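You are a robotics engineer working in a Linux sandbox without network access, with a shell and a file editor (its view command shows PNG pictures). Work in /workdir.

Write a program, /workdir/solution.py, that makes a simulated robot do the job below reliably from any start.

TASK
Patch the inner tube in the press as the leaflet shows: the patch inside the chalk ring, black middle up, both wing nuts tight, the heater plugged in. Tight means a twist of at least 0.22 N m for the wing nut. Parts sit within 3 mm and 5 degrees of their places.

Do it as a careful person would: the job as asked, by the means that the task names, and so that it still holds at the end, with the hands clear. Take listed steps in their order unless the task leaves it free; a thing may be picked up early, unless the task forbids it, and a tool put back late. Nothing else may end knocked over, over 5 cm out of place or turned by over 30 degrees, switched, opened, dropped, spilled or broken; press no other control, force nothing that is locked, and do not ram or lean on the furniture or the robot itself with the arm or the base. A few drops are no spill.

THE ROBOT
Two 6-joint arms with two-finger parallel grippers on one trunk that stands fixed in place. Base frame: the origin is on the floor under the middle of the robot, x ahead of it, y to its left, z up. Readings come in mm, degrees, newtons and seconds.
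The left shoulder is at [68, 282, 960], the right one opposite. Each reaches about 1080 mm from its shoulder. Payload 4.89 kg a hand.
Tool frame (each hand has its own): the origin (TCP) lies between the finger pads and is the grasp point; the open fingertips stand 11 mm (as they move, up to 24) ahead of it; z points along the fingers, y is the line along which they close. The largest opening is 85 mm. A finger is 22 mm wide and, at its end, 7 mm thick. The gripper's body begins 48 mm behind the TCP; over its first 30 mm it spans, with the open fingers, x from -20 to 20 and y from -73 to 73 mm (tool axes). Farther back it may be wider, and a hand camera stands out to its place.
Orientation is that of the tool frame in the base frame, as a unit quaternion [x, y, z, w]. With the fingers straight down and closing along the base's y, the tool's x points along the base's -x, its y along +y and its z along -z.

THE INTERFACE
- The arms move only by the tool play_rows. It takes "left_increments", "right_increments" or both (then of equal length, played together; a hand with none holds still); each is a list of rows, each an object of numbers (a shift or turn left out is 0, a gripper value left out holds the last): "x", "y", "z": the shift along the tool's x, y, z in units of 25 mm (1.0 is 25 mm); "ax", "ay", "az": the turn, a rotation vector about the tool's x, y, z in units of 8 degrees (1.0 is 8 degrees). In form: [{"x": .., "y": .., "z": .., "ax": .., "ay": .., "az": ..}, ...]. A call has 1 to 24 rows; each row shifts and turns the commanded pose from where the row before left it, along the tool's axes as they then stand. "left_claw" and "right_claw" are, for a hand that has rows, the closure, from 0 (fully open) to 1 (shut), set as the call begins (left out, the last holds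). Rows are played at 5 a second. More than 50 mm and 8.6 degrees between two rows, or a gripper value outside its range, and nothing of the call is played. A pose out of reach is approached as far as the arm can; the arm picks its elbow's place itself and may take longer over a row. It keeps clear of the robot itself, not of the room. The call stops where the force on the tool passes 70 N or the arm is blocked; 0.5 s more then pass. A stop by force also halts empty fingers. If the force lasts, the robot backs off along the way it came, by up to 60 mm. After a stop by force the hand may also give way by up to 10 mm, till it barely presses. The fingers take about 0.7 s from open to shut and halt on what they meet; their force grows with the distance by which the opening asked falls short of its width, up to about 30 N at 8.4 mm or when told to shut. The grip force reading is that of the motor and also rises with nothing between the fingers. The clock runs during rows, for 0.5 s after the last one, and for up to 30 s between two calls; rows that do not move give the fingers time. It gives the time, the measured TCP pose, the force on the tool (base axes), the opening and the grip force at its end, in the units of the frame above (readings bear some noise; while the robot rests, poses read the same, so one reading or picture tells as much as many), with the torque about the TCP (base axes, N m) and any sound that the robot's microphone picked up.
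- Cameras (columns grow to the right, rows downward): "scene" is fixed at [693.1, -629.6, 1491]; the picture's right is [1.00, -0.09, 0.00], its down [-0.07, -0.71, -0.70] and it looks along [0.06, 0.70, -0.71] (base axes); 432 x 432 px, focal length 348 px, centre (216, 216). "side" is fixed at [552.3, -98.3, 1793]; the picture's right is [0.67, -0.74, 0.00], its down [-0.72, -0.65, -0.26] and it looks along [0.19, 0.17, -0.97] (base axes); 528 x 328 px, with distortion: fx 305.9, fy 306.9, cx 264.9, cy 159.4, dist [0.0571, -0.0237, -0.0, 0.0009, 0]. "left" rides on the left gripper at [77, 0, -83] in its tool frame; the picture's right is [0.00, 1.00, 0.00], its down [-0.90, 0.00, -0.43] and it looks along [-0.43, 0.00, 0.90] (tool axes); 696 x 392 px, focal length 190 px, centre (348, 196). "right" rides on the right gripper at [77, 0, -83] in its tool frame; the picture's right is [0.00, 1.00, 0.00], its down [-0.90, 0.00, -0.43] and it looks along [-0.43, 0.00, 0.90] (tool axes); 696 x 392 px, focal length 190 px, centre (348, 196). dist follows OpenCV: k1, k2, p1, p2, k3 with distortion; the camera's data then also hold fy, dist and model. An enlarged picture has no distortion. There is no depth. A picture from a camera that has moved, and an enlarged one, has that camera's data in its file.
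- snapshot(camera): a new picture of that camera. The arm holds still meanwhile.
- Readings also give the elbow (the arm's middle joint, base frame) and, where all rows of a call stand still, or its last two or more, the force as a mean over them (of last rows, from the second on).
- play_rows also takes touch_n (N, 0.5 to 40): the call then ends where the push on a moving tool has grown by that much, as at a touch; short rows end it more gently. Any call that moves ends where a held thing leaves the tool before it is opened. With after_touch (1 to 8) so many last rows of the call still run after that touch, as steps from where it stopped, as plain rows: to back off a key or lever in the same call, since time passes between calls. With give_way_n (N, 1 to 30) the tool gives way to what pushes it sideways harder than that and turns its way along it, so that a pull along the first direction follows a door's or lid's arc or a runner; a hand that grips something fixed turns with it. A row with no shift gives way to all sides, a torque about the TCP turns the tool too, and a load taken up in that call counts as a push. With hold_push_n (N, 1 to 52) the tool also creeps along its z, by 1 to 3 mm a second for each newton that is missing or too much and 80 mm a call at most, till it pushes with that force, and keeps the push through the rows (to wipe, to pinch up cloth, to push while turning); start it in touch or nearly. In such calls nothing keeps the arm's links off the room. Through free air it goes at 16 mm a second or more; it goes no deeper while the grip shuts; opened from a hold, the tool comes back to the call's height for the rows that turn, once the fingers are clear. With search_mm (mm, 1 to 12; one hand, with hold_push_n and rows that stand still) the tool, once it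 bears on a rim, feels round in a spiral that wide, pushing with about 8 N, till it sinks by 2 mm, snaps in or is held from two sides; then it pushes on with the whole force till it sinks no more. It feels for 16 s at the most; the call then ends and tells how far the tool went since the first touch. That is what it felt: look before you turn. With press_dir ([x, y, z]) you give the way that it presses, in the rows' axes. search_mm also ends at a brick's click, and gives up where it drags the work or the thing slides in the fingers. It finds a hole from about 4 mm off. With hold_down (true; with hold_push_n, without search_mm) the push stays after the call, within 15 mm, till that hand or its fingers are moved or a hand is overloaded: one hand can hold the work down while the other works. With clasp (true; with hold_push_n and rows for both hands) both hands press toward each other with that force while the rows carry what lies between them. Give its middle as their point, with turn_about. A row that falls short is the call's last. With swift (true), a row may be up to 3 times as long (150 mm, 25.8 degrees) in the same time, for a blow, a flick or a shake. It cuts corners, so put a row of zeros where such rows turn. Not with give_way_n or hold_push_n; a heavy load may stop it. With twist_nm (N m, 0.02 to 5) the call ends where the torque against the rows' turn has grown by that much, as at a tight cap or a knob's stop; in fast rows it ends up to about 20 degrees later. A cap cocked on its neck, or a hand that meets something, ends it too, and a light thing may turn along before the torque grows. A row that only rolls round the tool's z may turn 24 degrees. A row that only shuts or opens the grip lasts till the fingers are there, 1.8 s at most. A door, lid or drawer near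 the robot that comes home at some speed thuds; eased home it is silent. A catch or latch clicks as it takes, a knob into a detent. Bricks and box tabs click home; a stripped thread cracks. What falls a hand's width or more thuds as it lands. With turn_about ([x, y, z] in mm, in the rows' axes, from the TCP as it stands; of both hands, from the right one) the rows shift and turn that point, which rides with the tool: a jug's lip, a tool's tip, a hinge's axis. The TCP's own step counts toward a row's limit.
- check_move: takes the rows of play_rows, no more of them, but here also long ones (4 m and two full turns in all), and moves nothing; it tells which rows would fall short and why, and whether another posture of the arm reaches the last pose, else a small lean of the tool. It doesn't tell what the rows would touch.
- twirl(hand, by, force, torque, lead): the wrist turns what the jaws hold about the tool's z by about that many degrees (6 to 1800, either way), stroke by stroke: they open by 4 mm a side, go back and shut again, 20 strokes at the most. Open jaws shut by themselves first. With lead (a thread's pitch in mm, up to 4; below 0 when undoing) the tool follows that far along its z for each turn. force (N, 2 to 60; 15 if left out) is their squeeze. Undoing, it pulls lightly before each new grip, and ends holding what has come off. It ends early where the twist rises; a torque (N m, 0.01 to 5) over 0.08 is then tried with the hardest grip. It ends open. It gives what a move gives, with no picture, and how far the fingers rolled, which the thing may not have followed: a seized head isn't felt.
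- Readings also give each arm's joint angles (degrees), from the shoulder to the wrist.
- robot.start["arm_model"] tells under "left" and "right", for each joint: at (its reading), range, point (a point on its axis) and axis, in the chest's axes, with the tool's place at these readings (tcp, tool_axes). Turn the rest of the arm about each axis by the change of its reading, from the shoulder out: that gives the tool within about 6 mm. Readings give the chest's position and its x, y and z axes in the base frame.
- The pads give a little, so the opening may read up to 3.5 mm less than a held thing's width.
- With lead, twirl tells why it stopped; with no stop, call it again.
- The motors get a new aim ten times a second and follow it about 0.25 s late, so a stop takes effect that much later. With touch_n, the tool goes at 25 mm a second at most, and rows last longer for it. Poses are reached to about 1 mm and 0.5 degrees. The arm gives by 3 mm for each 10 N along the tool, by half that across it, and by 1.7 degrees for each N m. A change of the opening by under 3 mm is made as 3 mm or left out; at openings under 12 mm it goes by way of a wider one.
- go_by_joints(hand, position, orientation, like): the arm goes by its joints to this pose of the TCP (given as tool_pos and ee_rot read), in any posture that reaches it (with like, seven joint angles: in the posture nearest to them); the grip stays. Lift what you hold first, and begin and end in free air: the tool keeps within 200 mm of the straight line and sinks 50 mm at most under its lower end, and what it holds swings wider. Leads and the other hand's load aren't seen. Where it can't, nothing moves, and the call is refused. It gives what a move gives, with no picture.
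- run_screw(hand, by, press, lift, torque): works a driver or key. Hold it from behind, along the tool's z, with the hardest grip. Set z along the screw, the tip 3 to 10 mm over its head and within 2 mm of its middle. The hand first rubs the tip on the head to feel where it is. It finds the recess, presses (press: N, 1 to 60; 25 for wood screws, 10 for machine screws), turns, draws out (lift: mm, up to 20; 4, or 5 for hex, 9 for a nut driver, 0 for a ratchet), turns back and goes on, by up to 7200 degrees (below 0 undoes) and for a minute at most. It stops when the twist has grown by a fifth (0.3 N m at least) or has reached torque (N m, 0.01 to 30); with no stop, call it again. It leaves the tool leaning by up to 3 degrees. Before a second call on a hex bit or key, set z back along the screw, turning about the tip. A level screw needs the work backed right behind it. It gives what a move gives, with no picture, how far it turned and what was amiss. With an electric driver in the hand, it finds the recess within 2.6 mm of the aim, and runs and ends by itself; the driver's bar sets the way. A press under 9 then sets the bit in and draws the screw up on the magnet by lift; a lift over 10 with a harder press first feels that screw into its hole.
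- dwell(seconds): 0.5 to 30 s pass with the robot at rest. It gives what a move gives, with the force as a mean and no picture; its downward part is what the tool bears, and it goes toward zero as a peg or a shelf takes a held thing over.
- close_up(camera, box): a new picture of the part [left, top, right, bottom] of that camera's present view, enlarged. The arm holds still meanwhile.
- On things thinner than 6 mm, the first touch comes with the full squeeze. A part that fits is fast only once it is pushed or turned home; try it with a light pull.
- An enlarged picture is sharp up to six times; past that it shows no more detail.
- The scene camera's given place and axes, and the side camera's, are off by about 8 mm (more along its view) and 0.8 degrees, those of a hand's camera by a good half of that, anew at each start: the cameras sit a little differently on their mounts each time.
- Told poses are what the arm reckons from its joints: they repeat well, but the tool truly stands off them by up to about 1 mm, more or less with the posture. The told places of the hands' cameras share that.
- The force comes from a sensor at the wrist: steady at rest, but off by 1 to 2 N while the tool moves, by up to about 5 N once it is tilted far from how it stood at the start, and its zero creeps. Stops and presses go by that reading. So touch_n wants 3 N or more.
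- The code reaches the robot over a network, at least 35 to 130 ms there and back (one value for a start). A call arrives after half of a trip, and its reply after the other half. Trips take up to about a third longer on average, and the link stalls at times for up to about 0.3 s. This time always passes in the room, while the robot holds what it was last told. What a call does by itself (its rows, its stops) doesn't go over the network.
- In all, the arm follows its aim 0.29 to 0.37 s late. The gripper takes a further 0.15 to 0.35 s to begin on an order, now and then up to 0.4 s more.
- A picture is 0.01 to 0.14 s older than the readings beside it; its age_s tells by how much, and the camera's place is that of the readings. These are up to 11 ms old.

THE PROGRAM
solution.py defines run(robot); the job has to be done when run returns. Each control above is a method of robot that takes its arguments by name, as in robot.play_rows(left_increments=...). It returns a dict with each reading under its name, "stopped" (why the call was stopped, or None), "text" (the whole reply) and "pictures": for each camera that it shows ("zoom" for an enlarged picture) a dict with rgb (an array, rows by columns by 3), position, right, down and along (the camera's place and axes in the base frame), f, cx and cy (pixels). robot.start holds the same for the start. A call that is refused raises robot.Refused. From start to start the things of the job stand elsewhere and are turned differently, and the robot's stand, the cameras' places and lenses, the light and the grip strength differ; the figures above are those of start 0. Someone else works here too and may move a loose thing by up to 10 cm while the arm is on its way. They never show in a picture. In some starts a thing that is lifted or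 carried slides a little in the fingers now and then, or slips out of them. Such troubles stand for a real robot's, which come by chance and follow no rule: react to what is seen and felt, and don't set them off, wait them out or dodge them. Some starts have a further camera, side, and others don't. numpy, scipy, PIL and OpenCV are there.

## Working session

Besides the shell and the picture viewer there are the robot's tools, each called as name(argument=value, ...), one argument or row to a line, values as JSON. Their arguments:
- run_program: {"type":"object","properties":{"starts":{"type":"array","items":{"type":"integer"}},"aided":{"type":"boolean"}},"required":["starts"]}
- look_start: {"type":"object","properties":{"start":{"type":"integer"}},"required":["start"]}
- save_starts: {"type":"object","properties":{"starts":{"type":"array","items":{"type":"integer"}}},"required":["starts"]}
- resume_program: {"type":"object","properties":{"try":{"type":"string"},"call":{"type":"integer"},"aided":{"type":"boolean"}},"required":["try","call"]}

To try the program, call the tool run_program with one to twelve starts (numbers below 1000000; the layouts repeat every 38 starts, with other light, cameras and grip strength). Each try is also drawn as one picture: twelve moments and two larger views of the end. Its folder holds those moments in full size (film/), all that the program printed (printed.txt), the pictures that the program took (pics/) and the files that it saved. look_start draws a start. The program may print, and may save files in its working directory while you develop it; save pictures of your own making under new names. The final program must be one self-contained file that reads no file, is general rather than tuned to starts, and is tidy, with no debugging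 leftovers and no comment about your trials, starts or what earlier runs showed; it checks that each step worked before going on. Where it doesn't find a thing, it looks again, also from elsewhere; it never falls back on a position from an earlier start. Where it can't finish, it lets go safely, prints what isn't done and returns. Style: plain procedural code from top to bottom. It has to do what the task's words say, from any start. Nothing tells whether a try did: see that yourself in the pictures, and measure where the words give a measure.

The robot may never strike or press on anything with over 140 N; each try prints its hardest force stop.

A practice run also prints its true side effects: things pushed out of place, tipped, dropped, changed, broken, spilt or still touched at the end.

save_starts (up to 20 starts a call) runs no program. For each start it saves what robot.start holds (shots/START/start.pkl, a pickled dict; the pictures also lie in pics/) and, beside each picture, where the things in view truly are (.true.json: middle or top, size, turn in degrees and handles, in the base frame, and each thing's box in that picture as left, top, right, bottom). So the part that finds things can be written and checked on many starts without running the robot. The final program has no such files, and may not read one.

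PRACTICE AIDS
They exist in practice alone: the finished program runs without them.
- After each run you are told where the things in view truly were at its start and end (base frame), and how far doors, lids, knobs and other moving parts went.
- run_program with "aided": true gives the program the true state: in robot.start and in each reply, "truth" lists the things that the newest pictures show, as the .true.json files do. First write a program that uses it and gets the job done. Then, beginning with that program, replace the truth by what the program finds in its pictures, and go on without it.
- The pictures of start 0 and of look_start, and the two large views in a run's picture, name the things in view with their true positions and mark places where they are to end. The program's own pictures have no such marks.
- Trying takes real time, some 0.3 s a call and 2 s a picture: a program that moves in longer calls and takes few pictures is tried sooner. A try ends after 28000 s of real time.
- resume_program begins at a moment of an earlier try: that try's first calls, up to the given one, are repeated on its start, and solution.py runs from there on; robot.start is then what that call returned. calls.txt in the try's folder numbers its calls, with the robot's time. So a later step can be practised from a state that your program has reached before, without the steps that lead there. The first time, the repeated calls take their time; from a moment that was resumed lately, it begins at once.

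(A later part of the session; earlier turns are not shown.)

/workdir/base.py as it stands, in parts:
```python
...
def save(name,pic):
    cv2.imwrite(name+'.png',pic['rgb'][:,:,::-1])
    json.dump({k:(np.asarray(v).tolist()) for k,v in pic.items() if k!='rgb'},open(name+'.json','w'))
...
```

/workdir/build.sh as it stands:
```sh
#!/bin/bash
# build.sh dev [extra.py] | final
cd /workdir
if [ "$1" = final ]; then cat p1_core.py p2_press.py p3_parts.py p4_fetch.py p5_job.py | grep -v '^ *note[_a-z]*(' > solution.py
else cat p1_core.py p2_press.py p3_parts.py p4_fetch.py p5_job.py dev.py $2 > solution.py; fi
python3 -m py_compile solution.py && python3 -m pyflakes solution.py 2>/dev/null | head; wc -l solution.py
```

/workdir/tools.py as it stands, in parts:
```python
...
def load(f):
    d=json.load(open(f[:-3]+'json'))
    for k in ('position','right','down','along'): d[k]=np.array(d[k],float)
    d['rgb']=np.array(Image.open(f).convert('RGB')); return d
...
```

```bash
cd /workdir && sed -n 100,175p runs/114_*96/log.txt | cut -c1-260
```

```text
314 #169 gripped fallen nut 26.20 [28.3] [0.68 -0.31 3.7] [0.80 0.80 4.9]
317 #171 likely nut [855.6 -231.5 740.3]
327 #173 inspect right ((0.62 fallen nut [848.6 -273.0 740.3] -120.99) (0.40 fallen nut [869.1 -275.2 740.3] -70.68))
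327 #173 FOUND fallen nut [108.5 -208.5 -39.7]
327 #175   where nut (((-166 -254 -30) 0) ((109 -208 -32) 90))
327 #175 grasp fallen nut ((0.65 170 25 53.78 0) (1.01 170 25 46.78 0) (2.07 170 15 53.78 0))
332 #177 hover fallen nut 0.49 [848.8 -274.4 740.3] [0.22 -1.48 0.00] -9.21
340 #181 reached [0.08 -0.15 -0.60] [0.96 1.83 -0.00] [0.80 0.30 0.70]
342 #182 gripped fallen nut 10.10 [28.7] [-0.02 -0.15 -0.40] [0.50 0.40 1.30]
345 #184 likely nut [855.6 -231.5 740.3]
353 #186 inspect right ((0.53 fallen nut [860.0 -277.9 740.3] -96.71) (0.37 fallen nut [863.9 -195.9 740.3] 140.26))
353 #186 FOUND fallen nut [119.9 -213.4 -39.7]
353 #188   where nut (((-166 -254 -30) 0) ((122 -212 -32) 90))
353 #188 grasp fallen nut ((4.59 170 25 53.78 0) (4.73 180 25 52.10 0) (4.79 170 25 46.78 0))
360 #190 hover fallen nut 0.40 [861.9 -278.6 740.3] [1.86 -0.64 -0.00] -12.39
364 #192 reached [0.22 0.01 0.10] [0.00 0.00 -0.00] [0.20 0.70 1.00]
366 #193 gripped fallen nut 18.90 [28.7] [0.22 0.01 0.10] [0.00 0.40 1.40]
369 #195 likely nut [855.6 -231.5 740.3]
378 #197 inspect right ((0.53 fallen nut [862.4 -279.9 740.3] -77.29) (0.35 fallen nut [864.2 -195.1 740.3] 142.55))
378 #197 FOUND fallen nut [122.3 -215.4 -39.7]
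378 #199   where nut (((-166 -254 -30) 0) ((124 -214 -32) 90))
378 #199 grasp fallen nut ((5.13 170 25 53.78 0) (5.17 170 25 46.78 0) (5.60 180 25 45.10 0))
384 #201 hover fallen nut 0.49 [864.2 -277.9 740.3] [1.80 2.02 0.00] -5.72
392 #206 reached [0.14 0.02 -0.20] [0.00 0.00 -0.00] [-0.70 1.20 0.40]
393 #207 gripped fallen nut 12.20 [28.9] [-0.56 -1.48 3.6] [-4.3 -0.60 7.6]
397 #209 likely nut [855.6 -231.5 740.3]
406 #211 inspect right ((0.52 fallen nut [871.2 -277.0 740.3] -33.10) (0.35 nut [891.8 -267.0 740.3] 19.00))
406 #211 FOUND fallen nut [131.1 -212.5 -39.7]
406 #213   where nut (((-166 -254 -30) 0) ((133 -211 -32) 90))
406 #213 grasp fallen nut ((6.56 190 15 46.78 0) (6.56 170 25 53.78 0) (6.70 190 15 53.78 0))
415 #216 hover fallen nut 0.38 [871.4 -276.1 740.3] [0.11 0.95 -0.00] -5.23
425 #223 reached [0.20 -0.24 0.86] [0.23 0.98 -0.00] [-1.60 0.30 1.50]
427 #224 gripped fallen nut 10.10 [29.1] [0.70 -0.74 0.36] [0.60 -0.30 2.70]
430 #226 likely nut [855.6 -231.5 740.3]
440 #229 inspect right ((0.61 fallen nut [867.9 -264.1 740.3] 3.85) (0.40 fallen nut [876.7 -253.6 740.3] -65.98))
440 #229 FOUND fallen nut [127.7 -199.6 -39.7]
440 #231   where nut (((-166 -254 -30) 0) ((128 -198 -32) 90))
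440 #231 grasp fallen nut ((3.22 190 15 53.78 0) (3.81 190 15 46.78 0) (5.36 190 0 53.78 0))
449 #234 hover fallen nut 0.43 [867.4 -263.6 740.3] [-0.45 0.43 -0.00] -6.21
454 #238 stopped stopped in row 1 (right hand): the arm was blocked (hand on something outside); the comman [876.9 -262.3 820.3] [-1.50 0.00 -0.60]
454 #239 stopped touch [878.0 -262.2 824.5] [-4.1 0.10 0.80]
457 #241 stopped touch [878.1 -262.5 825.4] [-4.5 0.20 1.20]
457 #241 reached [1.31 -0.14 59.1] [0.00 0.00 -0.00] [-4.5 0.20 1.20]
457 #241 gripped fallen nut 54.20 [0.10] [1.31 -0.14 59.1] [-4.5 0.20 1.20]
459 #243 likely nut [855.6 -231.5 740.3]
470 #246 inspect right ((0.58 fallen nut [867.5 -264.8 740.3] 4.98) (0.42 fallen nut [876.4 -253.6 740.3] -64.74))
470 #246 FOUND fallen nut [127.4 -200.3 -39.7]
470 #248   where nut (((-166 -254 -30) 0) ((128 -198 -32) 90))
470 #248 grasp fallen nut ((2.48 190 15 53.78 0) (2.98 190 15 46.78 0) (4.62 190 0 53.78 0))
480 #251 hover fallen nut 0.44 [867.0 -263.4 740.3] [-0.49 1.33 -0.00] -6.62
484 #255 stopped stopped in row 1 (right hand): the force on the tool passed its limit at 78 N (the reading [875.2 -260.1 814.8] [-6.3 0.40 -5.0]
484 #256 stopped touch [874.6 -259.3 817.3] [-2.10 0.90 -0.10]
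487 #258 stopped touch [875.4 -259.0 814.8] [-2.90 0.20 -0.70]
487 #258 reached [-1.02 3.0 48.5] [0.00 0.00 -0.00] [-2.90 0.20 -0.70]
487 #258 gripped fallen nut 54.20 [0.10] [-1.02 3.0 48.5] [-2.90 0.20 -0.70]
489 #260 likely nut [855.6 -231.5 740.3]
501 #263 inspect right ((0.59 fallen nut [867.6 -264.4 740.3] 4.99) (0.43 fallen nut [876.5 -253.3 740.3] -64.97))
501 #263 FOUND fallen nut [127.5 -199.9 -39.7]
501 #265   where nut (((-166 -254 -30) 0) ((128 -198 -32) 90))
501 #265 grasp fallen nut ((5.92 15 0 54.20 0) (6.02 30 0 54.33 0) (6.07 60 0 52.00 0))
508 #267 stopped touch [862.9 -264.4 780.1] [0.00 -0.20 0.60]
508 #267 sliding fallen nut [-54.2 9.6 0.00] [-0.75 0.31 18.2] (-0.00 [0.00 0.00]) [0.00 -0.20 0.60]
514 #268 slid [-16.2 2.71 19.7] [1.10 0.20 6.2] None
517 #269 slid [-52.9 8.5 1.66] [3.5 -0.60 8.5] None
519 #270 likely nut [855.6 -231.5 740.3]
525 #272 inspect right ((0.73 nut [846.2 -262.0 740.3] 69.36) (0.38 nut [919.7 -179.2 740.3] 24.44))
525 #272 FOUND nut [106.1 -197.5 -39.7]
525 #274   where nut (((-166 -254 -30) 0) ((106 -196 -30) 0))
525 #274 grasp nut ((0.64 0 0 31.00 0) (0.79 180 0 31.00 0) (0.99 -15 0 31.00 0))
532 #276 hover nut 0.89 [846.0 -262.0 740.3] [-0.17 -0.04 0.00] 0.65
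539 #281 reached [-0.02 -0.36 0.23] [0.00 0.00 -0.00] [-0.30 -0.10 0.40]
540 #282 gripped nut 16.80 [28.7] [-0.02 -0.26 0.23] [-0.10 -0.20 0.10]
544 #284 DROP nut [80.0 -149.7 62.8]
546 #287   where nut (((-166 -254 -30) 0) ((81 -148 -30) 0))
546 #287 likely nut [855.6 -231.5 740.3]
554 #289 inspect right ((0.61 nut [820.5 -214.1 740.3] 68.96) (0.38 nut [919.2 -179.0 740.3] 18.02))
```

```bash
cd /workdir && ls runs/114_start96 runs/114_start96/pics | head -150 | tr '\n' ' '; sed -n 228,262p runs/114_start96/calls.txt | cut -c1-420
```

```text
runs/114_start96: calls.txt film film.png fits.pkl log.txt pics printed.txt solution.py state_287.pkl state_305.pkl state_335.pkl state_353.pkl state_371.pkl state_388.pkl state_575.pkl state_end.pkl views.pkl  runs/114_start96/pics: 000_left.json 000_left.png 000_right.json 000_right.png 000_scene.json 000_scene.png 000_side.json 000_side.png 002_zoom.json 002_zoom.png 004_zoom.json 004_zoom.png 008_zoom.json 008_zoom.png 011_zoom.json 011_zoom.png 013_zoom.json 013_zoom.png 016_zoom.json 016_zoom.png 018_zoom.json 018_zoom.png 022_zoom.json 022_zoom.png 025_zoom.json 025_zoom.png 027_zoom.json 027_zoom.png 030_zoom.json 030_zoom.png 032_zoom.json 032_zoom.png 036_zoom.json 036_zoom.png 040_zoom.json 040_zoom.png 044_zoom.json 044_zoom.png 046_zoom.json 046_zoom.png 057_zoom.json 057_zoom.png 062_right.json 062_right.png 069_zoom.json 069_zoom.png 070_scene.json 070_scene.png 071_zoom.json 071_zoom.png 073_zoom.json 073_zoom.png 076_zoom.json 076_zoom.png 087_right.json 087_right.png 093_zoom.json 093_zoom.png 094_scene.json 094_scene.png 096_zoom.json 096_zoom.png 099_zoom.json 099_zoom.png 108_zoom.json 108_zoom.png 114_right.json 114_right.png 120_zoom.json 120_zoom.png 121_scene.json 121_scene.png 123_zoom.json 123_zoom.png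 126_zoom.json 126_zoom.png 133_zoom.json 133_zoom.png 138_right.json 138_right.png 144_zoom.json 144_zoom.png 145_scene.json 145_scene.png 147_zoom.json 147_zoom.png 150_zoom.json 150_zoom.png 152_zoom.json 152_zoom.png 154_zoom.json 154_zoom.png 158_zoom.json 158_zoom.png 162_zoom.json 162_zoom.png 164_zoom.json 164_zoom.png 166_zoom.json 166_zoom.png 169_zoom.json 169_zoom.png 171_zoom.json 171_zoom.png 174_zoom.json 174_zoom.png 176_zoom.json 176_zoom.png 180_zoom.json 180_zoom.png 182_zoom.json 182_zoom.png 185_zoom.json 185_zoom.png 188_zoom.json 188_zoom.png 189_scene.json 189_scene.png 190_right.json 190_right.png 193_zoom.json 193_zoom.png 207_zoom.json 207_zoom.png 208_scene.json 208_scene.png 209_right.json 209_right.png 211_zoom.json 211_zoom.png 228 439.9 s play_rows
229 439.9 s close_up
230 442.0 s snapshot
231 442.0 s snapshot
232 447.6 s play_rows
233 449.0 s play_rows
234 449.0 s close_up
235 450.2 s play_rows
236 451.1 s play_rows
237 452.1 s play_rows
238 453.5 s play_rows
239 454.2 s play_rows
240 455.4 s play_rows
241 456.7 s play_rows
242 457.6 s play_rows
243 459.1 s play_rows
244 468.8 s play_rows
245 470.1 s play_rows
246 470.2 s close_up
247 472.2 s snapshot
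248 472.2 s snapshot
249 478.2 s play_rows
250 479.5 s play_rows
251 479.6 s close_up
252 480.8 s play_rows
253 481.7 s play_rows
254 482.6 s play_rows
255 483.5 s play_rows
256 484.3 s play_rows
257 485.4 s play_rows
258 486.9 s play_rows
259 487.9 s play_rows
260 489.4 s play_rows
261 499.4 s play_rows
262 500.8 s play_rows
```

```bash
cd /workdir && for d in runs/114_* runs/112_* runs/113_*; do echo "== $d"; grep -E "grasp fallen nut|hover fallen nut|gripped fallen nut" $d/log.txt | awk '{ if ($3=="grasp") printf "\n  %s extra %s pitch %s ", $2, $7, $8; else if ($3=="hover") printf " q %s dyaw %s", $6, $NF; else printf " W %s", $6 }'; echo; done
```

```text
== runs/114_start191

  #274 extra 190 pitch 25  q 0.43 dyaw -5.07 W 19.20
  #288 extra 190 pitch 25  q 0.40 dyaw 0.04 W 10.50
  #299 extra 180 pitch 25  q 0.51 dyaw 7.86 W 12.80
  #313 extra 170 pitch 25  q 0.47 dyaw 4.98 W 38.80
  #353 extra 180 pitch 25  q 0.51 dyaw 7.21 W 10.00
  #366 extra 190 pitch 25  q 0.50 dyaw 8.91 W 14.00
  #380 extra 190 pitch 25  q 0.49 dyaw 9.59 W 10.50
  #391 extra 190 pitch 25  q 0.50 dyaw 11.67 W 18.80
  #405 extra 190 pitch 25  q 0.47 dyaw 13.28 W 18.80
  #418 extra 190 pitch 15 
  #427 extra 190 pitch 25  q 0.35 dyaw 2.83 W 47.20
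  #442 extra 240 pitch 0 
  #452 extra 180 pitch 25  q 0.49 dyaw -5.67 W 10.50
  #466 extra 190 pitch 25  q 0.47 dyaw -2.25 W 13.20
== runs/114_start192

  #144 extra 190 pitch 25  q 0.50 dyaw -5.55 W 38.70
  #179 extra 180 pitch 25  q 0.28 dyaw 2.69 W 0.00
  #193 extra 170 pitch 25  q 0.47 dyaw -10.66 W 18.50
  #208 extra 170 pitch 25  q 0.44 dyaw -11.18 W 10.40
  #221 extra 170 pitch 25  q 0.49 dyaw -10.18 W 18.50
  #234 extra 170 pitch 25  q 0.51 dyaw -8.89 W 10.40
  #248 extra 170 pitch 25  q 0.49 dyaw -8.66 W 10.00
  #262 extra 190 pitch 25  q 0.50 dyaw 10.48 W 10.40
  #276 extra 170 pitch 25 
  #361 extra 180 pitch 25  q 0.43 dyaw 7.44 W 18.50
  #372 extra 180 pitch 25  q 0.51 dyaw 8.73 W 10.00
  #383 extra 170 pitch 25  q 0.51 dyaw -9.38 W 10.80
  #394 extra 170 pitch 25 
  #407 extra 190 pitch 25  q 0.35 dyaw 1.28 W 10.40
  #419 extra 170 pitch 25  q 0.50 dyaw -9.12 W 10.00
  #433 extra 180 pitch 25  q 0.50 dyaw 8.42 W 10.00
  #447 extra 180 pitch 25  q 0.50 dyaw 9.66 W 13.30
  #461 extra 180 pitch 25  q 0.49 dyaw 10.92 W 10.00
  #472 extra 190 pitch 25  q 0.49 dyaw 13.78 W 10.00
  #486 extra 170 pitch 25  q 0.50 dyaw 6.94 W 38.70
== runs/114_start193

== runs/114_start194

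  #230 extra 180 pitch 25  q 0.47 dyaw -7.81 W 14.30
  #241 extra 190 pitch 25  q 0.43 dyaw -4.57 W 19.70
  #252 extra 190 pitch 25  q 0.46 dyaw 11.14 W 10.50
  #266 extra 170 pitch 25  q 0.50 dyaw -9.40 W 10.50
  #277 extra 190 pitch 25 
  #286 extra 180 pitch 25  q 0.38 dyaw 2.01 W 0.00
  #300 extra 180 pitch 25  q 0.47 dyaw 6.77 W 12.70
  #314 extra 180 pitch 25 
  #323 extra 190 pitch 25  q 0.46 dyaw -2.95 W 25.70
  #339 extra 170 pitch 0  q 0.38 dyaw -3.12 W 38.10
  #355 extra 170 pitch 25  q 0.51 dyaw 3.74 W 38.90
== runs/114_start195

  #179 extra 345 pitch 0 
  #189 extra 180 pitch 0  q 0.34 dyaw -2.08 W 39.20
  #205 extra 190 pitch 25  q 0.32 dyaw 4.16 W 19.20
  #219 extra 180 pitch 15  q 0.25 dyaw 2.79 W 39.20
  #253 extra 170 pitch 25  q 0.41 dyaw 5.29 W 19.60
  #264 extra 190 pitch 25  q 0.28 dyaw -4.76 W 10.40
  #275 extra 300 pitch 0 
  #285 extra 190 pitch 25  q 0.49 dyaw 9.68 W 10.40
  #299 extra 180 pitch 25  q 0.44 dyaw 4.66 W 10.70
  #312 extra 315 pitch 0 
  #322 extra 170 pitch 25  q 0.47 dyaw -10.46 W 10.40
  #333 extra 170 pitch 25  q 0.47 dyaw -10.89 W 10.00
  #345 extra 170 pitch 25  q 0.31 dyaw -2.00 W 19.20
  #359 extra 170 pitch 25  q 0.47 dyaw -11.02 W 10.00
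== runs/114_start20

== runs/114_start58

  #237 extra 180 pitch 25  q 0.40 dyaw -8.65 W 39.20
== runs/114_start96

  #158 extra 170 pitch 25  q 0.35 dyaw 7.53 W 26.20
  #175 extra 170 pitch 25  q 0.49 dyaw -9.21 W 10.10
  #188 extra 170 pitch 25  q 0.40 dyaw -12.39 W 18.90
  #199 extra 170 pitch 25  q 0.49 dyaw -5.72 W 12.20
  #213 extra 190 pitch 15  q 0.38 dyaw -5.23 W 10.10
  #231 extra 190 pitch 15  q 0.43 dyaw -6.21 W 54.20
  #248 extra 190 pitch 15  q 0.44 dyaw -6.62 W 54.20
  #265 extra 15 pitch 0 
  #435 extra 180 pitch 25  q 0.34 dyaw -5.04 W 44.80
  #452 extra 190 pitch 25 
  #461 extra 190 pitch 25  q 0.42 dyaw -7.25 W 10.10
  #479 extra 190 pitch 25  q 0.47 dyaw -6.63 W 38.80
== runs/112_start181

== runs/112_start182

  #150 extra 180 pitch 0  q 0.31 dyaw -0.28 W 39.10
  #183 extra 105 pitch 0 
  #193 extra 190 pitch 0  q 0.34 dyaw 0.91 W 38.80
  #211 extra 180 pitch 0  q 0.43 dyaw 3.92 W 38.80
  #227 extra 170 pitch 0  q 0.51 dyaw -5.55 W 38.10
== runs/112_start183

== runs/112_start184

== runs/112_start185

== runs/112_start186

  #173 extra 180 pitch 0  q 0.46 dyaw -1.72 W 44.90
  #185 extra 170 pitch 0  q 0.50 dyaw -2.65 W 19.20
  #198 extra 190 pitch 0 
  #207 extra 190 pitch 0  q 0.41 dyaw -5.33 W 39.30
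  #223 extra 180 pitch 0  q 0.37 dyaw -0.49 W 39.30
  #236 extra 180 pitch 0  q 0.31 dyaw 0.32 W 39.30
  #253 extra 180 pitch 0  q 0.37 dyaw 0.36 W 39.30
  #270 extra 180 pitch 0  q 0.35 dyaw 0.14 W 39.30
  #287 extra 180 pitch 0  q 0.35 dyaw 0.17 W 39.30
  #301 extra 180 pitch 0  q 0.35 dyaw 0.89 W 39.30
  #316 extra 180 pitch 0  q 0.37 dyaw 0.54 W 39.30
  #333 extra 180 pitch 0  q 0.35 dyaw 0.37 W 39.30
  #349 extra 180 pitch 0  q 0.37 dyaw 0.47 W 39.30
  #366 extra 180 pitch 0  q 0.37 dyaw 0.38 W 39.30
  #380 extra 180 pitch 0  q 0.37 dyaw 0.18 W 39.30
  #397 extra 180 pitch 0  q 0.35 dyaw 0.32 W 39.30
  #413 extra 190 pitch 0  q 0.37 dyaw 2.53 W 38.80
  #429 extra 170 pitch 0  q 0.35 dyaw -1.23 W 38.80
  #445 extra 170 pitch 0  q 0.35 dyaw -1.65 W 38.80
  #461 extra 170 pitch 0  q 0.34 dyaw -1.52 W 38.80
  #474 extra 180 pitch 0  q 0.35 dyaw 0.57 W 39.30
  #490 extra 180 pitch 0  q 0.37 dyaw 0.50 W 39.30
  #505 extra 180 pitch 0  q 0.35 dyaw 1.05 W 39.30
  #518 extra 180 pitch 0  q 0.34 dyaw 0.73 W 39.30
  #531 extra 180 pitch 0  q 0.34 dyaw 0.82 W 39.30
  #548 extra 180 pitch 0  q 0.35 dyaw 0.79 W 39.30
  #564 extra 180 pitch 0  q 0.37 dyaw -1.84 W 39.30
  #577 extra 180 pitch 0  q 0.37 dyaw 0.32 W 39.30
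  #593 extra 180 pitch 0  q 0.37 dyaw 0.43 W 39.30
  #607 extra 180 pitch 0  q 0.32 dyaw 0.38 W 39.30
== runs/112_start188

== runs/112_start190

  #169 extra 75 pitch 0 
  #179 extra 190 pitch 0  q 0.51 dyaw 4.85 W 38.10
== runs/113_start186

  #175 extra 170 pitch 25  q 0.50 dyaw -9.02 W 18.90
  #186 extra 190 pitch 25  q 0.44 dyaw -0.80 W 38.80
  #251 extra 180 pitch 25  q 0.41 dyaw 2.57 W 38.80
```

View /workdir/runs/114_start96/film.png

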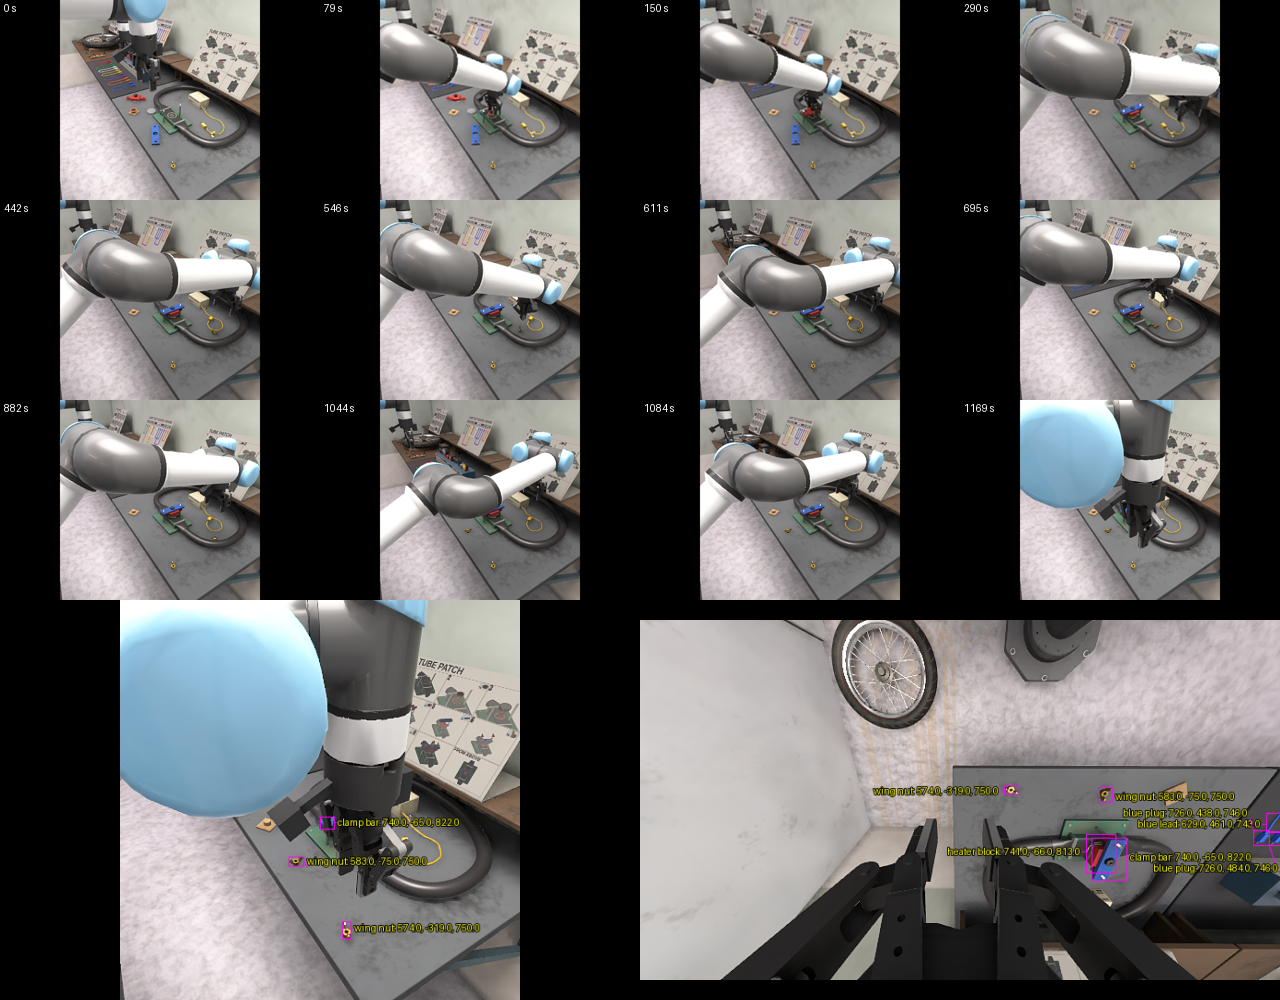

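```bash
cd /workdir && cat x_n.py mkexp.sh mkmulti.py; ls shots | head -50 | tr '\n' ' '
```

```text
_find=find
COUNT=[0]
def find(kind,*a):
    COUNT[0]+=1
    if COUNT[0]>10: raise Trouble('enough')
    r=_find(kind,*a)
    note('FOUND',r[1],r[2]-state['ring'],r[3]); note_where(kind)
    return r
def experiment():
    survey(); state['missed']=[]
    for end in (1,-1):
        nut=start_nut(end); leave(nut)
    note('ALLDONE'); let_go()
#!/bin/bash
# mkexp.sh runs/dir/state.pkl expfile   (expfile defines experiment())
cd /workdir
{ cat $2; echo "STATE=b'$(base64 -w0 $1)'"; cat <<'X'
def run(robot):
    restore(robot,STATE)
    try: experiment()
    except Exception:
        note(traceback.format_exc()); print('CRASH',traceback.format_exc()[-300:])
    save_state('end')
X
} > _exp.py; ./build.sh dev _exp.py
"""mkmulti.py TRY:CALL:STATEFILE:KIND ...  -> one dev solution that picks its case by the clock"""
import sys,base64,subprocess
cases={}
for a in sys.argv[1:]:
    t,c,s,k=a.split(':')
    clock=float([l for l in open('runs/%s/calls.txt'%t) if l.split()[0]==c][0].split()[1])
    cases[clock]=(base64.b64encode(open(s if '/' in s else 'runs/%s/%s'%(t,s),'rb').read()),k)
    print(t,c,clock)
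open('_exp.py','w').write('CASES=%r\n'%cases+'''
_find=find
def find(kind,*a):
    r=_find(kind,*a)
    note('FOUND',r[1],r[2]-state['ring']); note_where(kind)
    return r
def run(robot):
    text,kind=CASES[min(CASES,key=lambda c:abs(c-robot.start['clock']))]
    restore(robot,text); state['missed']=[]
    try:
        survey(); stack(kind); note('ALLDONE'); let_go()
    except Exception:
        note(traceback.format_exc()); print('CRASH',traceback.format_exc()[-300:])
    save_state('end')
''')
subprocess.run(['./build.sh','dev','_exp.py'])
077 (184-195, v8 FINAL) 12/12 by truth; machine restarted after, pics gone
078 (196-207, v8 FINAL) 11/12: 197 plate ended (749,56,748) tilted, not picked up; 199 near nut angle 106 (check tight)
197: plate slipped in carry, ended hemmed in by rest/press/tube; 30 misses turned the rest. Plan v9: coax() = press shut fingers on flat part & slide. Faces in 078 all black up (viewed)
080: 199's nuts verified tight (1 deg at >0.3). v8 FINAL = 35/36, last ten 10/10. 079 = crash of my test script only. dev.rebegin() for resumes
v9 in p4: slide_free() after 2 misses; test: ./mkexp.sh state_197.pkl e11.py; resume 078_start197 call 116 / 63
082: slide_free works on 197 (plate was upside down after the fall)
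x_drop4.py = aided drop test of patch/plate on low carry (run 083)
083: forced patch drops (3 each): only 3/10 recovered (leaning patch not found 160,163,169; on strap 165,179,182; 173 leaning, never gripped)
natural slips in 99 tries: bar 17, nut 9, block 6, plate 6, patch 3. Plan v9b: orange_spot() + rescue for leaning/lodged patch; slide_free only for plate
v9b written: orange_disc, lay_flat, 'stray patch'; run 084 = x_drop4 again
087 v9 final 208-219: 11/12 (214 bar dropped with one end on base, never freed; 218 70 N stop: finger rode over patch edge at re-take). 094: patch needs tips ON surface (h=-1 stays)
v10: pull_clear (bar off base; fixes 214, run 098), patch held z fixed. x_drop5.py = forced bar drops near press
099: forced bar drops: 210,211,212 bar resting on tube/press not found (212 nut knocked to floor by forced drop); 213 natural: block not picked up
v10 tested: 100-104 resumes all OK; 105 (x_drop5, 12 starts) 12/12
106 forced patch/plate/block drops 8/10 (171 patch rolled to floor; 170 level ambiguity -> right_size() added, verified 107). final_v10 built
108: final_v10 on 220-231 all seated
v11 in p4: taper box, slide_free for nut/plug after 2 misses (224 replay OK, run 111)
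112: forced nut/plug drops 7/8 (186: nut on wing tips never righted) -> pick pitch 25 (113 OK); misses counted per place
0 1 10 11 12 13 14 15 155 16 17 18 19 2 20 21 214 22 224 229 23 24 25 26 27 28 29 3 30 31 32 33 34 35 36 37 4 5 6 7 8 9 
```

```bash
cd /workdir && python3 - <<'E'
import json,glob,numpy as np
for s in (20,0,1,18,5,9,30):
    T={}
    for f in glob.glob(f'shots/{s}/**/*.true.json',recursive=True):
        d=json.load(open(f))
        d=d if isinstance(d,list) else d.get('things',d)
        for t in d: T[t['name']]=t
    if s==20:
        for k,t in T.items(): print(k,{a:b for a,b in t.items() if a not in('name','box')})
    tube=[t for k,t in T.items() if 'tube' in k]
    print(s,[(t['name'],t.get('centre'),t.get('size')) for t in tube],[(k,t.get('centre'),t.get('size')) for k,t in T.items() if 'leaf' in k or 'board' in k])
E
sed -n 1,60p rv.py; cat p2_press.py | head -60
```

```text
rubber patch {'centre': [587.0, 115.0, 761.0], 'size': [40.0, 39.0, 3.0], 'yaw': -58.0, 'tilt': 0, 'foot_top_z': [760.0, 763.0]}
round mould plate {'centre': [684.0, 71.0, 744.0], 'size': [54.0, 54.0, 8.0], 'yaw': 0.0, 'tilt': 0, 'foot_top_z': [740.0, 748.0]}
heater block {'centre': [660.0, 243.0, 762.0], 'size': [54.0, 131.0, 44.0], 'yaw': -126.0, 'tilt': 0, 'foot_top_z': [740.0, 784.0]}
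clamp bar {'centre': [605.0, -115.0, 745.0], 'size': [38.0, 136.0, 10.0], 'yaw': -27.0, 'tilt': 0, 'foot_top_z': [740.0, 750.0]}
wing nut {'centre': [574.0, -319.0, 750.0], 'size': [39.0, 17.0, 20.0], 'yaw': 70.0, 'tilt': 0, 'foot_top_z': [740.0, 760.0]}
heater plug {'centre': [858.0, -195.0, 749.0], 'size': [18.0, 18.0, 50.0], 'yaw': 87.0, 'tilt': 90, 'foot_top_z': [740.0, 758.0]}
patch rest {'centre': [587.0, 115.0, 750.0], 'size': [50.0, 50.0, 20.0], 'yaw': -58.0, 'tilt': 0, 'foot_top_z': [740.0, 760.0]}
blue lead {'centre': [629.0, 461.0, 743.0], 'corners': [[702.0, 438.0, 746.0], [702.0, 484.0, 746.0], [571.0, 476.0, 742.0], [569.0, 443.0, 742.0]], 'top_z': 746.0}
blue plug {'centre': [726.0, 484.0, 746.0], 'size': [12.0, 12.0, 52.0], 'yaw': -90.0, 'tilt': 90, 'foot_top_z': [740.0, 752.0]}
20 [] []
0 [] []
1 [] []
18 [] []
5 [('punctured inner tube', [953.0, -165.0, 760.0], None)] [('leaflet', [1098.0, -215.0, 1033.0], [420.0, 193.0, 265.0])]
9 [] []
30 [] []
"""offline access to a run's views and fits"""
import glob,pickle,json,sys,os
import numpy as np,cv2
from PIL import Image
from montage import montage
exec(open('p1_core.py').read()+open('p2_press.py').read()+open('p3_parts.py').read()+open('p4_fetch.py').read()+open('p5_job.py').read())
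np.set_printoptions(precision=2,suppress=True,linewidth=200)
def note(*a): pass
def many(f):
    out=[]
    if not os.path.exists(f): return out
    with open(f,'rb') as h:
        while True:
            try: out.append(pickle.load(h))
            except EOFError: return out
class Run:
    def __init__(s,tag):
        s.d=glob.glob('runs/'+tag.replace('_','_start') if '_start' not in tag else 'runs/'+tag)[0]
        s.meta=many(s.d+'/views.pkl'); s.fits=many(s.d+'/fits.pkl'); s.files=sorted(glob.glob(s.d+'/pics/*zoom.png'),key=lambda f:int(os.path.basename(f).split('_')[0]))
        s.idx={m['n']:k for k,m in enumerate(s.meta)}
    def raw(s,n): return np.array(Image.open(s.files[s.idx[n]]).convert('RGB'))
    def view(s,n):
        m=s.meta[s.idx[n]]; return dict(m,rgb=(s.raw(n)/m["grey"]).astype(np.float32),hidden=np.zeros(s.raw(n).shape[:2],np.float32))
    def overlay(s,n,kind=None,pose=None,size=300):
        v=s.view(n); im=s.raw(n)
        if pose is None:
            F=[f for f in s.fits if f['n']==n]
            if not F: return cv2.resize(im,(size*696//392,size))[:,size*152//392:][:,:size].copy()
            f=max(F,key=lambda f:f['result'][0]); kind=f['kind']; pose=f['result'][1:]
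        p,A=pose; px=project(v,p+silhouette(OUTLINES[kind],(v['place']-p)@A)[0]@A.T)
        mid=(px.max(0)+px.min(0))/2; h=max((px.max(0)-px.min(0)).max()/2*1.25,60); sc=size/2/h
        im=cv2.warpAffine(im,np.array([[sc,0,size/2-(mid[0]-.5)*sc],[0,sc,size/2-(mid[1]-.5)*sc]]),(size,size))
        for a in (px-mid)*sc+size/2: cv2.circle(im,tuple(int(c*16) for c in a),14,(0,255,0),-1,shift=4)
        return im
if __name__=='__main__':
    ims=[];lab=[];raw=False
    for a in sys.argv[1:]:
        if a=='raw': raw=True
        elif '_' in a: R=Run(a); t=a
        else: ims.append(R.raw(int(a)) if raw else R.overlay(int(a))); lab.append(t+' '+a)
    montage(ims,'m1.png',min(len(ims),2 if raw else 4),0.8 if raw else 1.0,lab)


# ---------------------------------------------------------------- the press

RING_RADIUS = 23.3
RING_HEIGHT = 40.0
BASE = np.array([75.0, 90.0])  # half the length of its sides
STUD_SPAN = 54.0
STUD_TOP = 58.7
TUBE_RADIUS = 20.0
TUBE_BEND = 150.0  # the tube's middle line runs at this distance round the oblong TUBE_CORE
TUBE_CORE = np.array([[150.0, -130.0], [277.0, 130.0]])
SURVEY_OFFSETS = ((0.0, 0.0), (-120.0, 90.0), (60.0, -110.0), (-60.0, 0.0))
BOLTS = np.array([[x, y, -25.2] for x in (-61.0, 61.0) for y in (-76.0, 76.0)])


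def bright_lines(image):
    grey = cv2.GaussianBlur(image.mean(2), (0, 0), 0.7)
    return cv2.morphologyEx(grey, cv2.MORPH_TOPHAT, cv2.getStructuringElement(cv2.MORPH_ELLIPSE, (7, 7)))


def find_ring(view, near, half):
    """Middle and apparent radius of the chalk ring on the level plane through near, or None."""
    image, points = top_view(view, near, np.add(half, 32), 1.0)
    lines = np.sqrt(bright_lines(image))
    distance = np.hypot(*np.mgrid[-32:33, -32:33])
    best = (0.0, None, None)
    for radius in RING_RADIUS + np.arange(-2, 2.1):
        pattern = np.exp(-(distance - radius) ** 2 / 2.5).astype(np.float32)
        match = cv2.matchTemplate(lines, pattern, cv2.TM_CCOEFF_NORMED)
        i, j = np.unravel_index(match.argmax(), match.shape)
        if match[i, j] > best[0]:
            best = (match[i, j], points[i + 32, j + 32], radius)
    score, middle, radius = best
    if score < 0.45:
        return None
    grey, spokes, steps = view["rgb"].mean(2), ring_points(1.0, 90), np.arange(-3, 3.01, 0.2)
    for _ in range(3):
        profile = sample(grey, project(view, middle + spokes[:, None] * (radius + steps)[:, None]))
        ground = np.maximum(profile[:, :2].mean(1), profile[:, -2:].mean(1))[:, None]
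        weight = np.maximum(profile - (ground + profile.max(1, keepdims=True)) / 2, 0)
        clear = weight.sum(1) > 0.4 * np.median(weight.sum(1))
        offsets = (weight @ steps)[clear] / weight.sum(1)[clear]
        terms = np.c_[spokes[clear, :2], np.ones(clear.sum())]
        change = least_squares(lambda c: terms @ c - offsets, np.zeros(3), loss="cauchy", f_scale=0.15).x
        middle, radius = middle + vec(*change[:2], 0), radius + change[2]
    return middle, radius


def find_bolt(view, near):
    """Middle of a bright bolt head on the press's base, or None."""
    image, points = top_view(view, near, 11, 0.25)
    grey = cv2.GaussianBlur(image.min(2), (0, 0), 1.5)
    ground, peak = np.median(grey), np.percentile(grey[16:-16, 16:-16], 94)
    count, labels, stats, _ = cv2.connectedComponentsWithStats((grey > (ground + peak) / 2).astype(np.uint8))
    for k in range(1, count):
        left, top, wide, tall, area = stats[k]
        inside = min(left, top) > 0 and max(left + wide, top + tall) < len(grey)
        if inside and peak > ground + 0.13 and 400 < area < 1700 and area > 0.6 * max(wide, tall) ** 2:
            return points[labels == k].mean(0)
```

```bash
cd /workdir && ls runs/114_start96/film; python3 - <<'E'
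from PIL import Image
import glob
fs=sorted(glob.glob('/workdir/runs/114_start96/film/*'))
print(fs)
ims=[Image.open(f).convert('RGB').resize((864,864),Image.LANCZOS) for f in (fs[0],fs[4])]
m=Image.new('RGB',(1728,864))
for i,im in enumerate(ims): m.paste(im,(864*i,0))
m.save('/workdir/m1.png')
E
```

```text
00_0s.png
01_79s.png
02_150s.png
03_290s.png
04_442s.png
05_546s.png
06_611s.png
07_695s.png
08_882s.png
09_1044s.png
10_1084s.png
11_1169s.png
['/workdir/runs/114_start96/film/00_0s.png', '/workdir/runs/114_start96/film/01_79s.png', '/workdir/runs/114_start96/film/02_150s.png', '/workdir/runs/114_start96/film/03_290s.png', '/workdir/runs/114_start96/film/04_442s.png', '/workdir/runs/114_start96/film/05_546s.png', '/workdir/runs/114_start96/film/06_611s.png', '/workdir/runs/114_start96/film/07_695s.png', '/workdir/runs/114_start96/film/08_882s.png', '/workdir/runs/114_start96/film/09_1044s.png', '/workdir/runs/114_start96/film/10_1084s.png', '/workdir/runs/114_start96/film/11_1169s.png']
```

```bash
cd /workdir && python3 - <<'E'
import json,glob,numpy as np
names={}
for s in range(38):
    T={}
    for f in glob.glob(f'shots/{s}/**/*.true.json',recursive=True):
        d=json.load(open(f))
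        d=d if isinstance(d,list) else d.get('things',d)
        for t in d: T[t['name']]=t
    ring=None
    if 'punctured inner tube' in T: ring=np.array(T['punctured inner tube']['centre'])+(-213,0,20)
    elif 'blue lead' in T: ring=np.array(T['blue lead']['centre'])+(111,-526,37)
    if ring is None: continue
    for k,t in T.items():
        names.setdefault(k,set()).add((tuple((np.array(t['centre'])-ring).astype(int).tolist()),str(t.get('size')),t.get('yaw'),t.get('tilt'),str(t.get('foot_top_z'))))
for k,v in names.items():
    if len(v)<6: print(k,v)
    else:
        c=np.array([x[0] for x in v]); print(k,len(v),c.min(0),c.max(0))
E
```

```text
rubber patch 27 [-175   17  -19] [-81 203 -19]
round mould plate 27 [-174 -166  -36] [ 61 301 -36]
heater block 27 [-184  257  -18] [  0 400 -18]
clamp bar 27 [-167 -343  -35] [ 56 -50 -35]
wing nut 27 [-201 -308  -30] [-33 176 -30]
heater plug 27 [  98 -152  -31] [163 -75 -31]
patch rest 26 [-175   17  -30] [-81 203 -30]
blue lead {((-111, 526, -37), 'None', None, None, 'None')}
blue plug {((-14, 503, -34), '[12.0, 12.0, 52.0]', -90.0, 90, '[740.0, 752.0]'), ((-14, 549, -34), '[12.0, 12.0, 52.0]', -90.0, 90, '[740.0, 752.0]')}
orange lead {((-111, 624, -37), 'None', None, None, 'None')}
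orange plug {((-14, 647, -34), '[12.0, 12.0, 52.0]', -90.0, 90, '[740.0, 752.0]'), ((-14, 601, -34), '[12.0, 12.0, 52.0]', -90.0, 90, '[740.0, 752.0]')}
heater lead {((203, -141, -36), 'None', None, None, 'None'), ((220, -138, -36), 'None', None, None, 'None')}
punctured inner tube {((213, 0, -20), 'None', None, None, 'None')}
leaflet {((358, -50, 253), '[420.0, 193.0, 265.0]', -89.0, 0, '[900.0, 1165.0]')}
```

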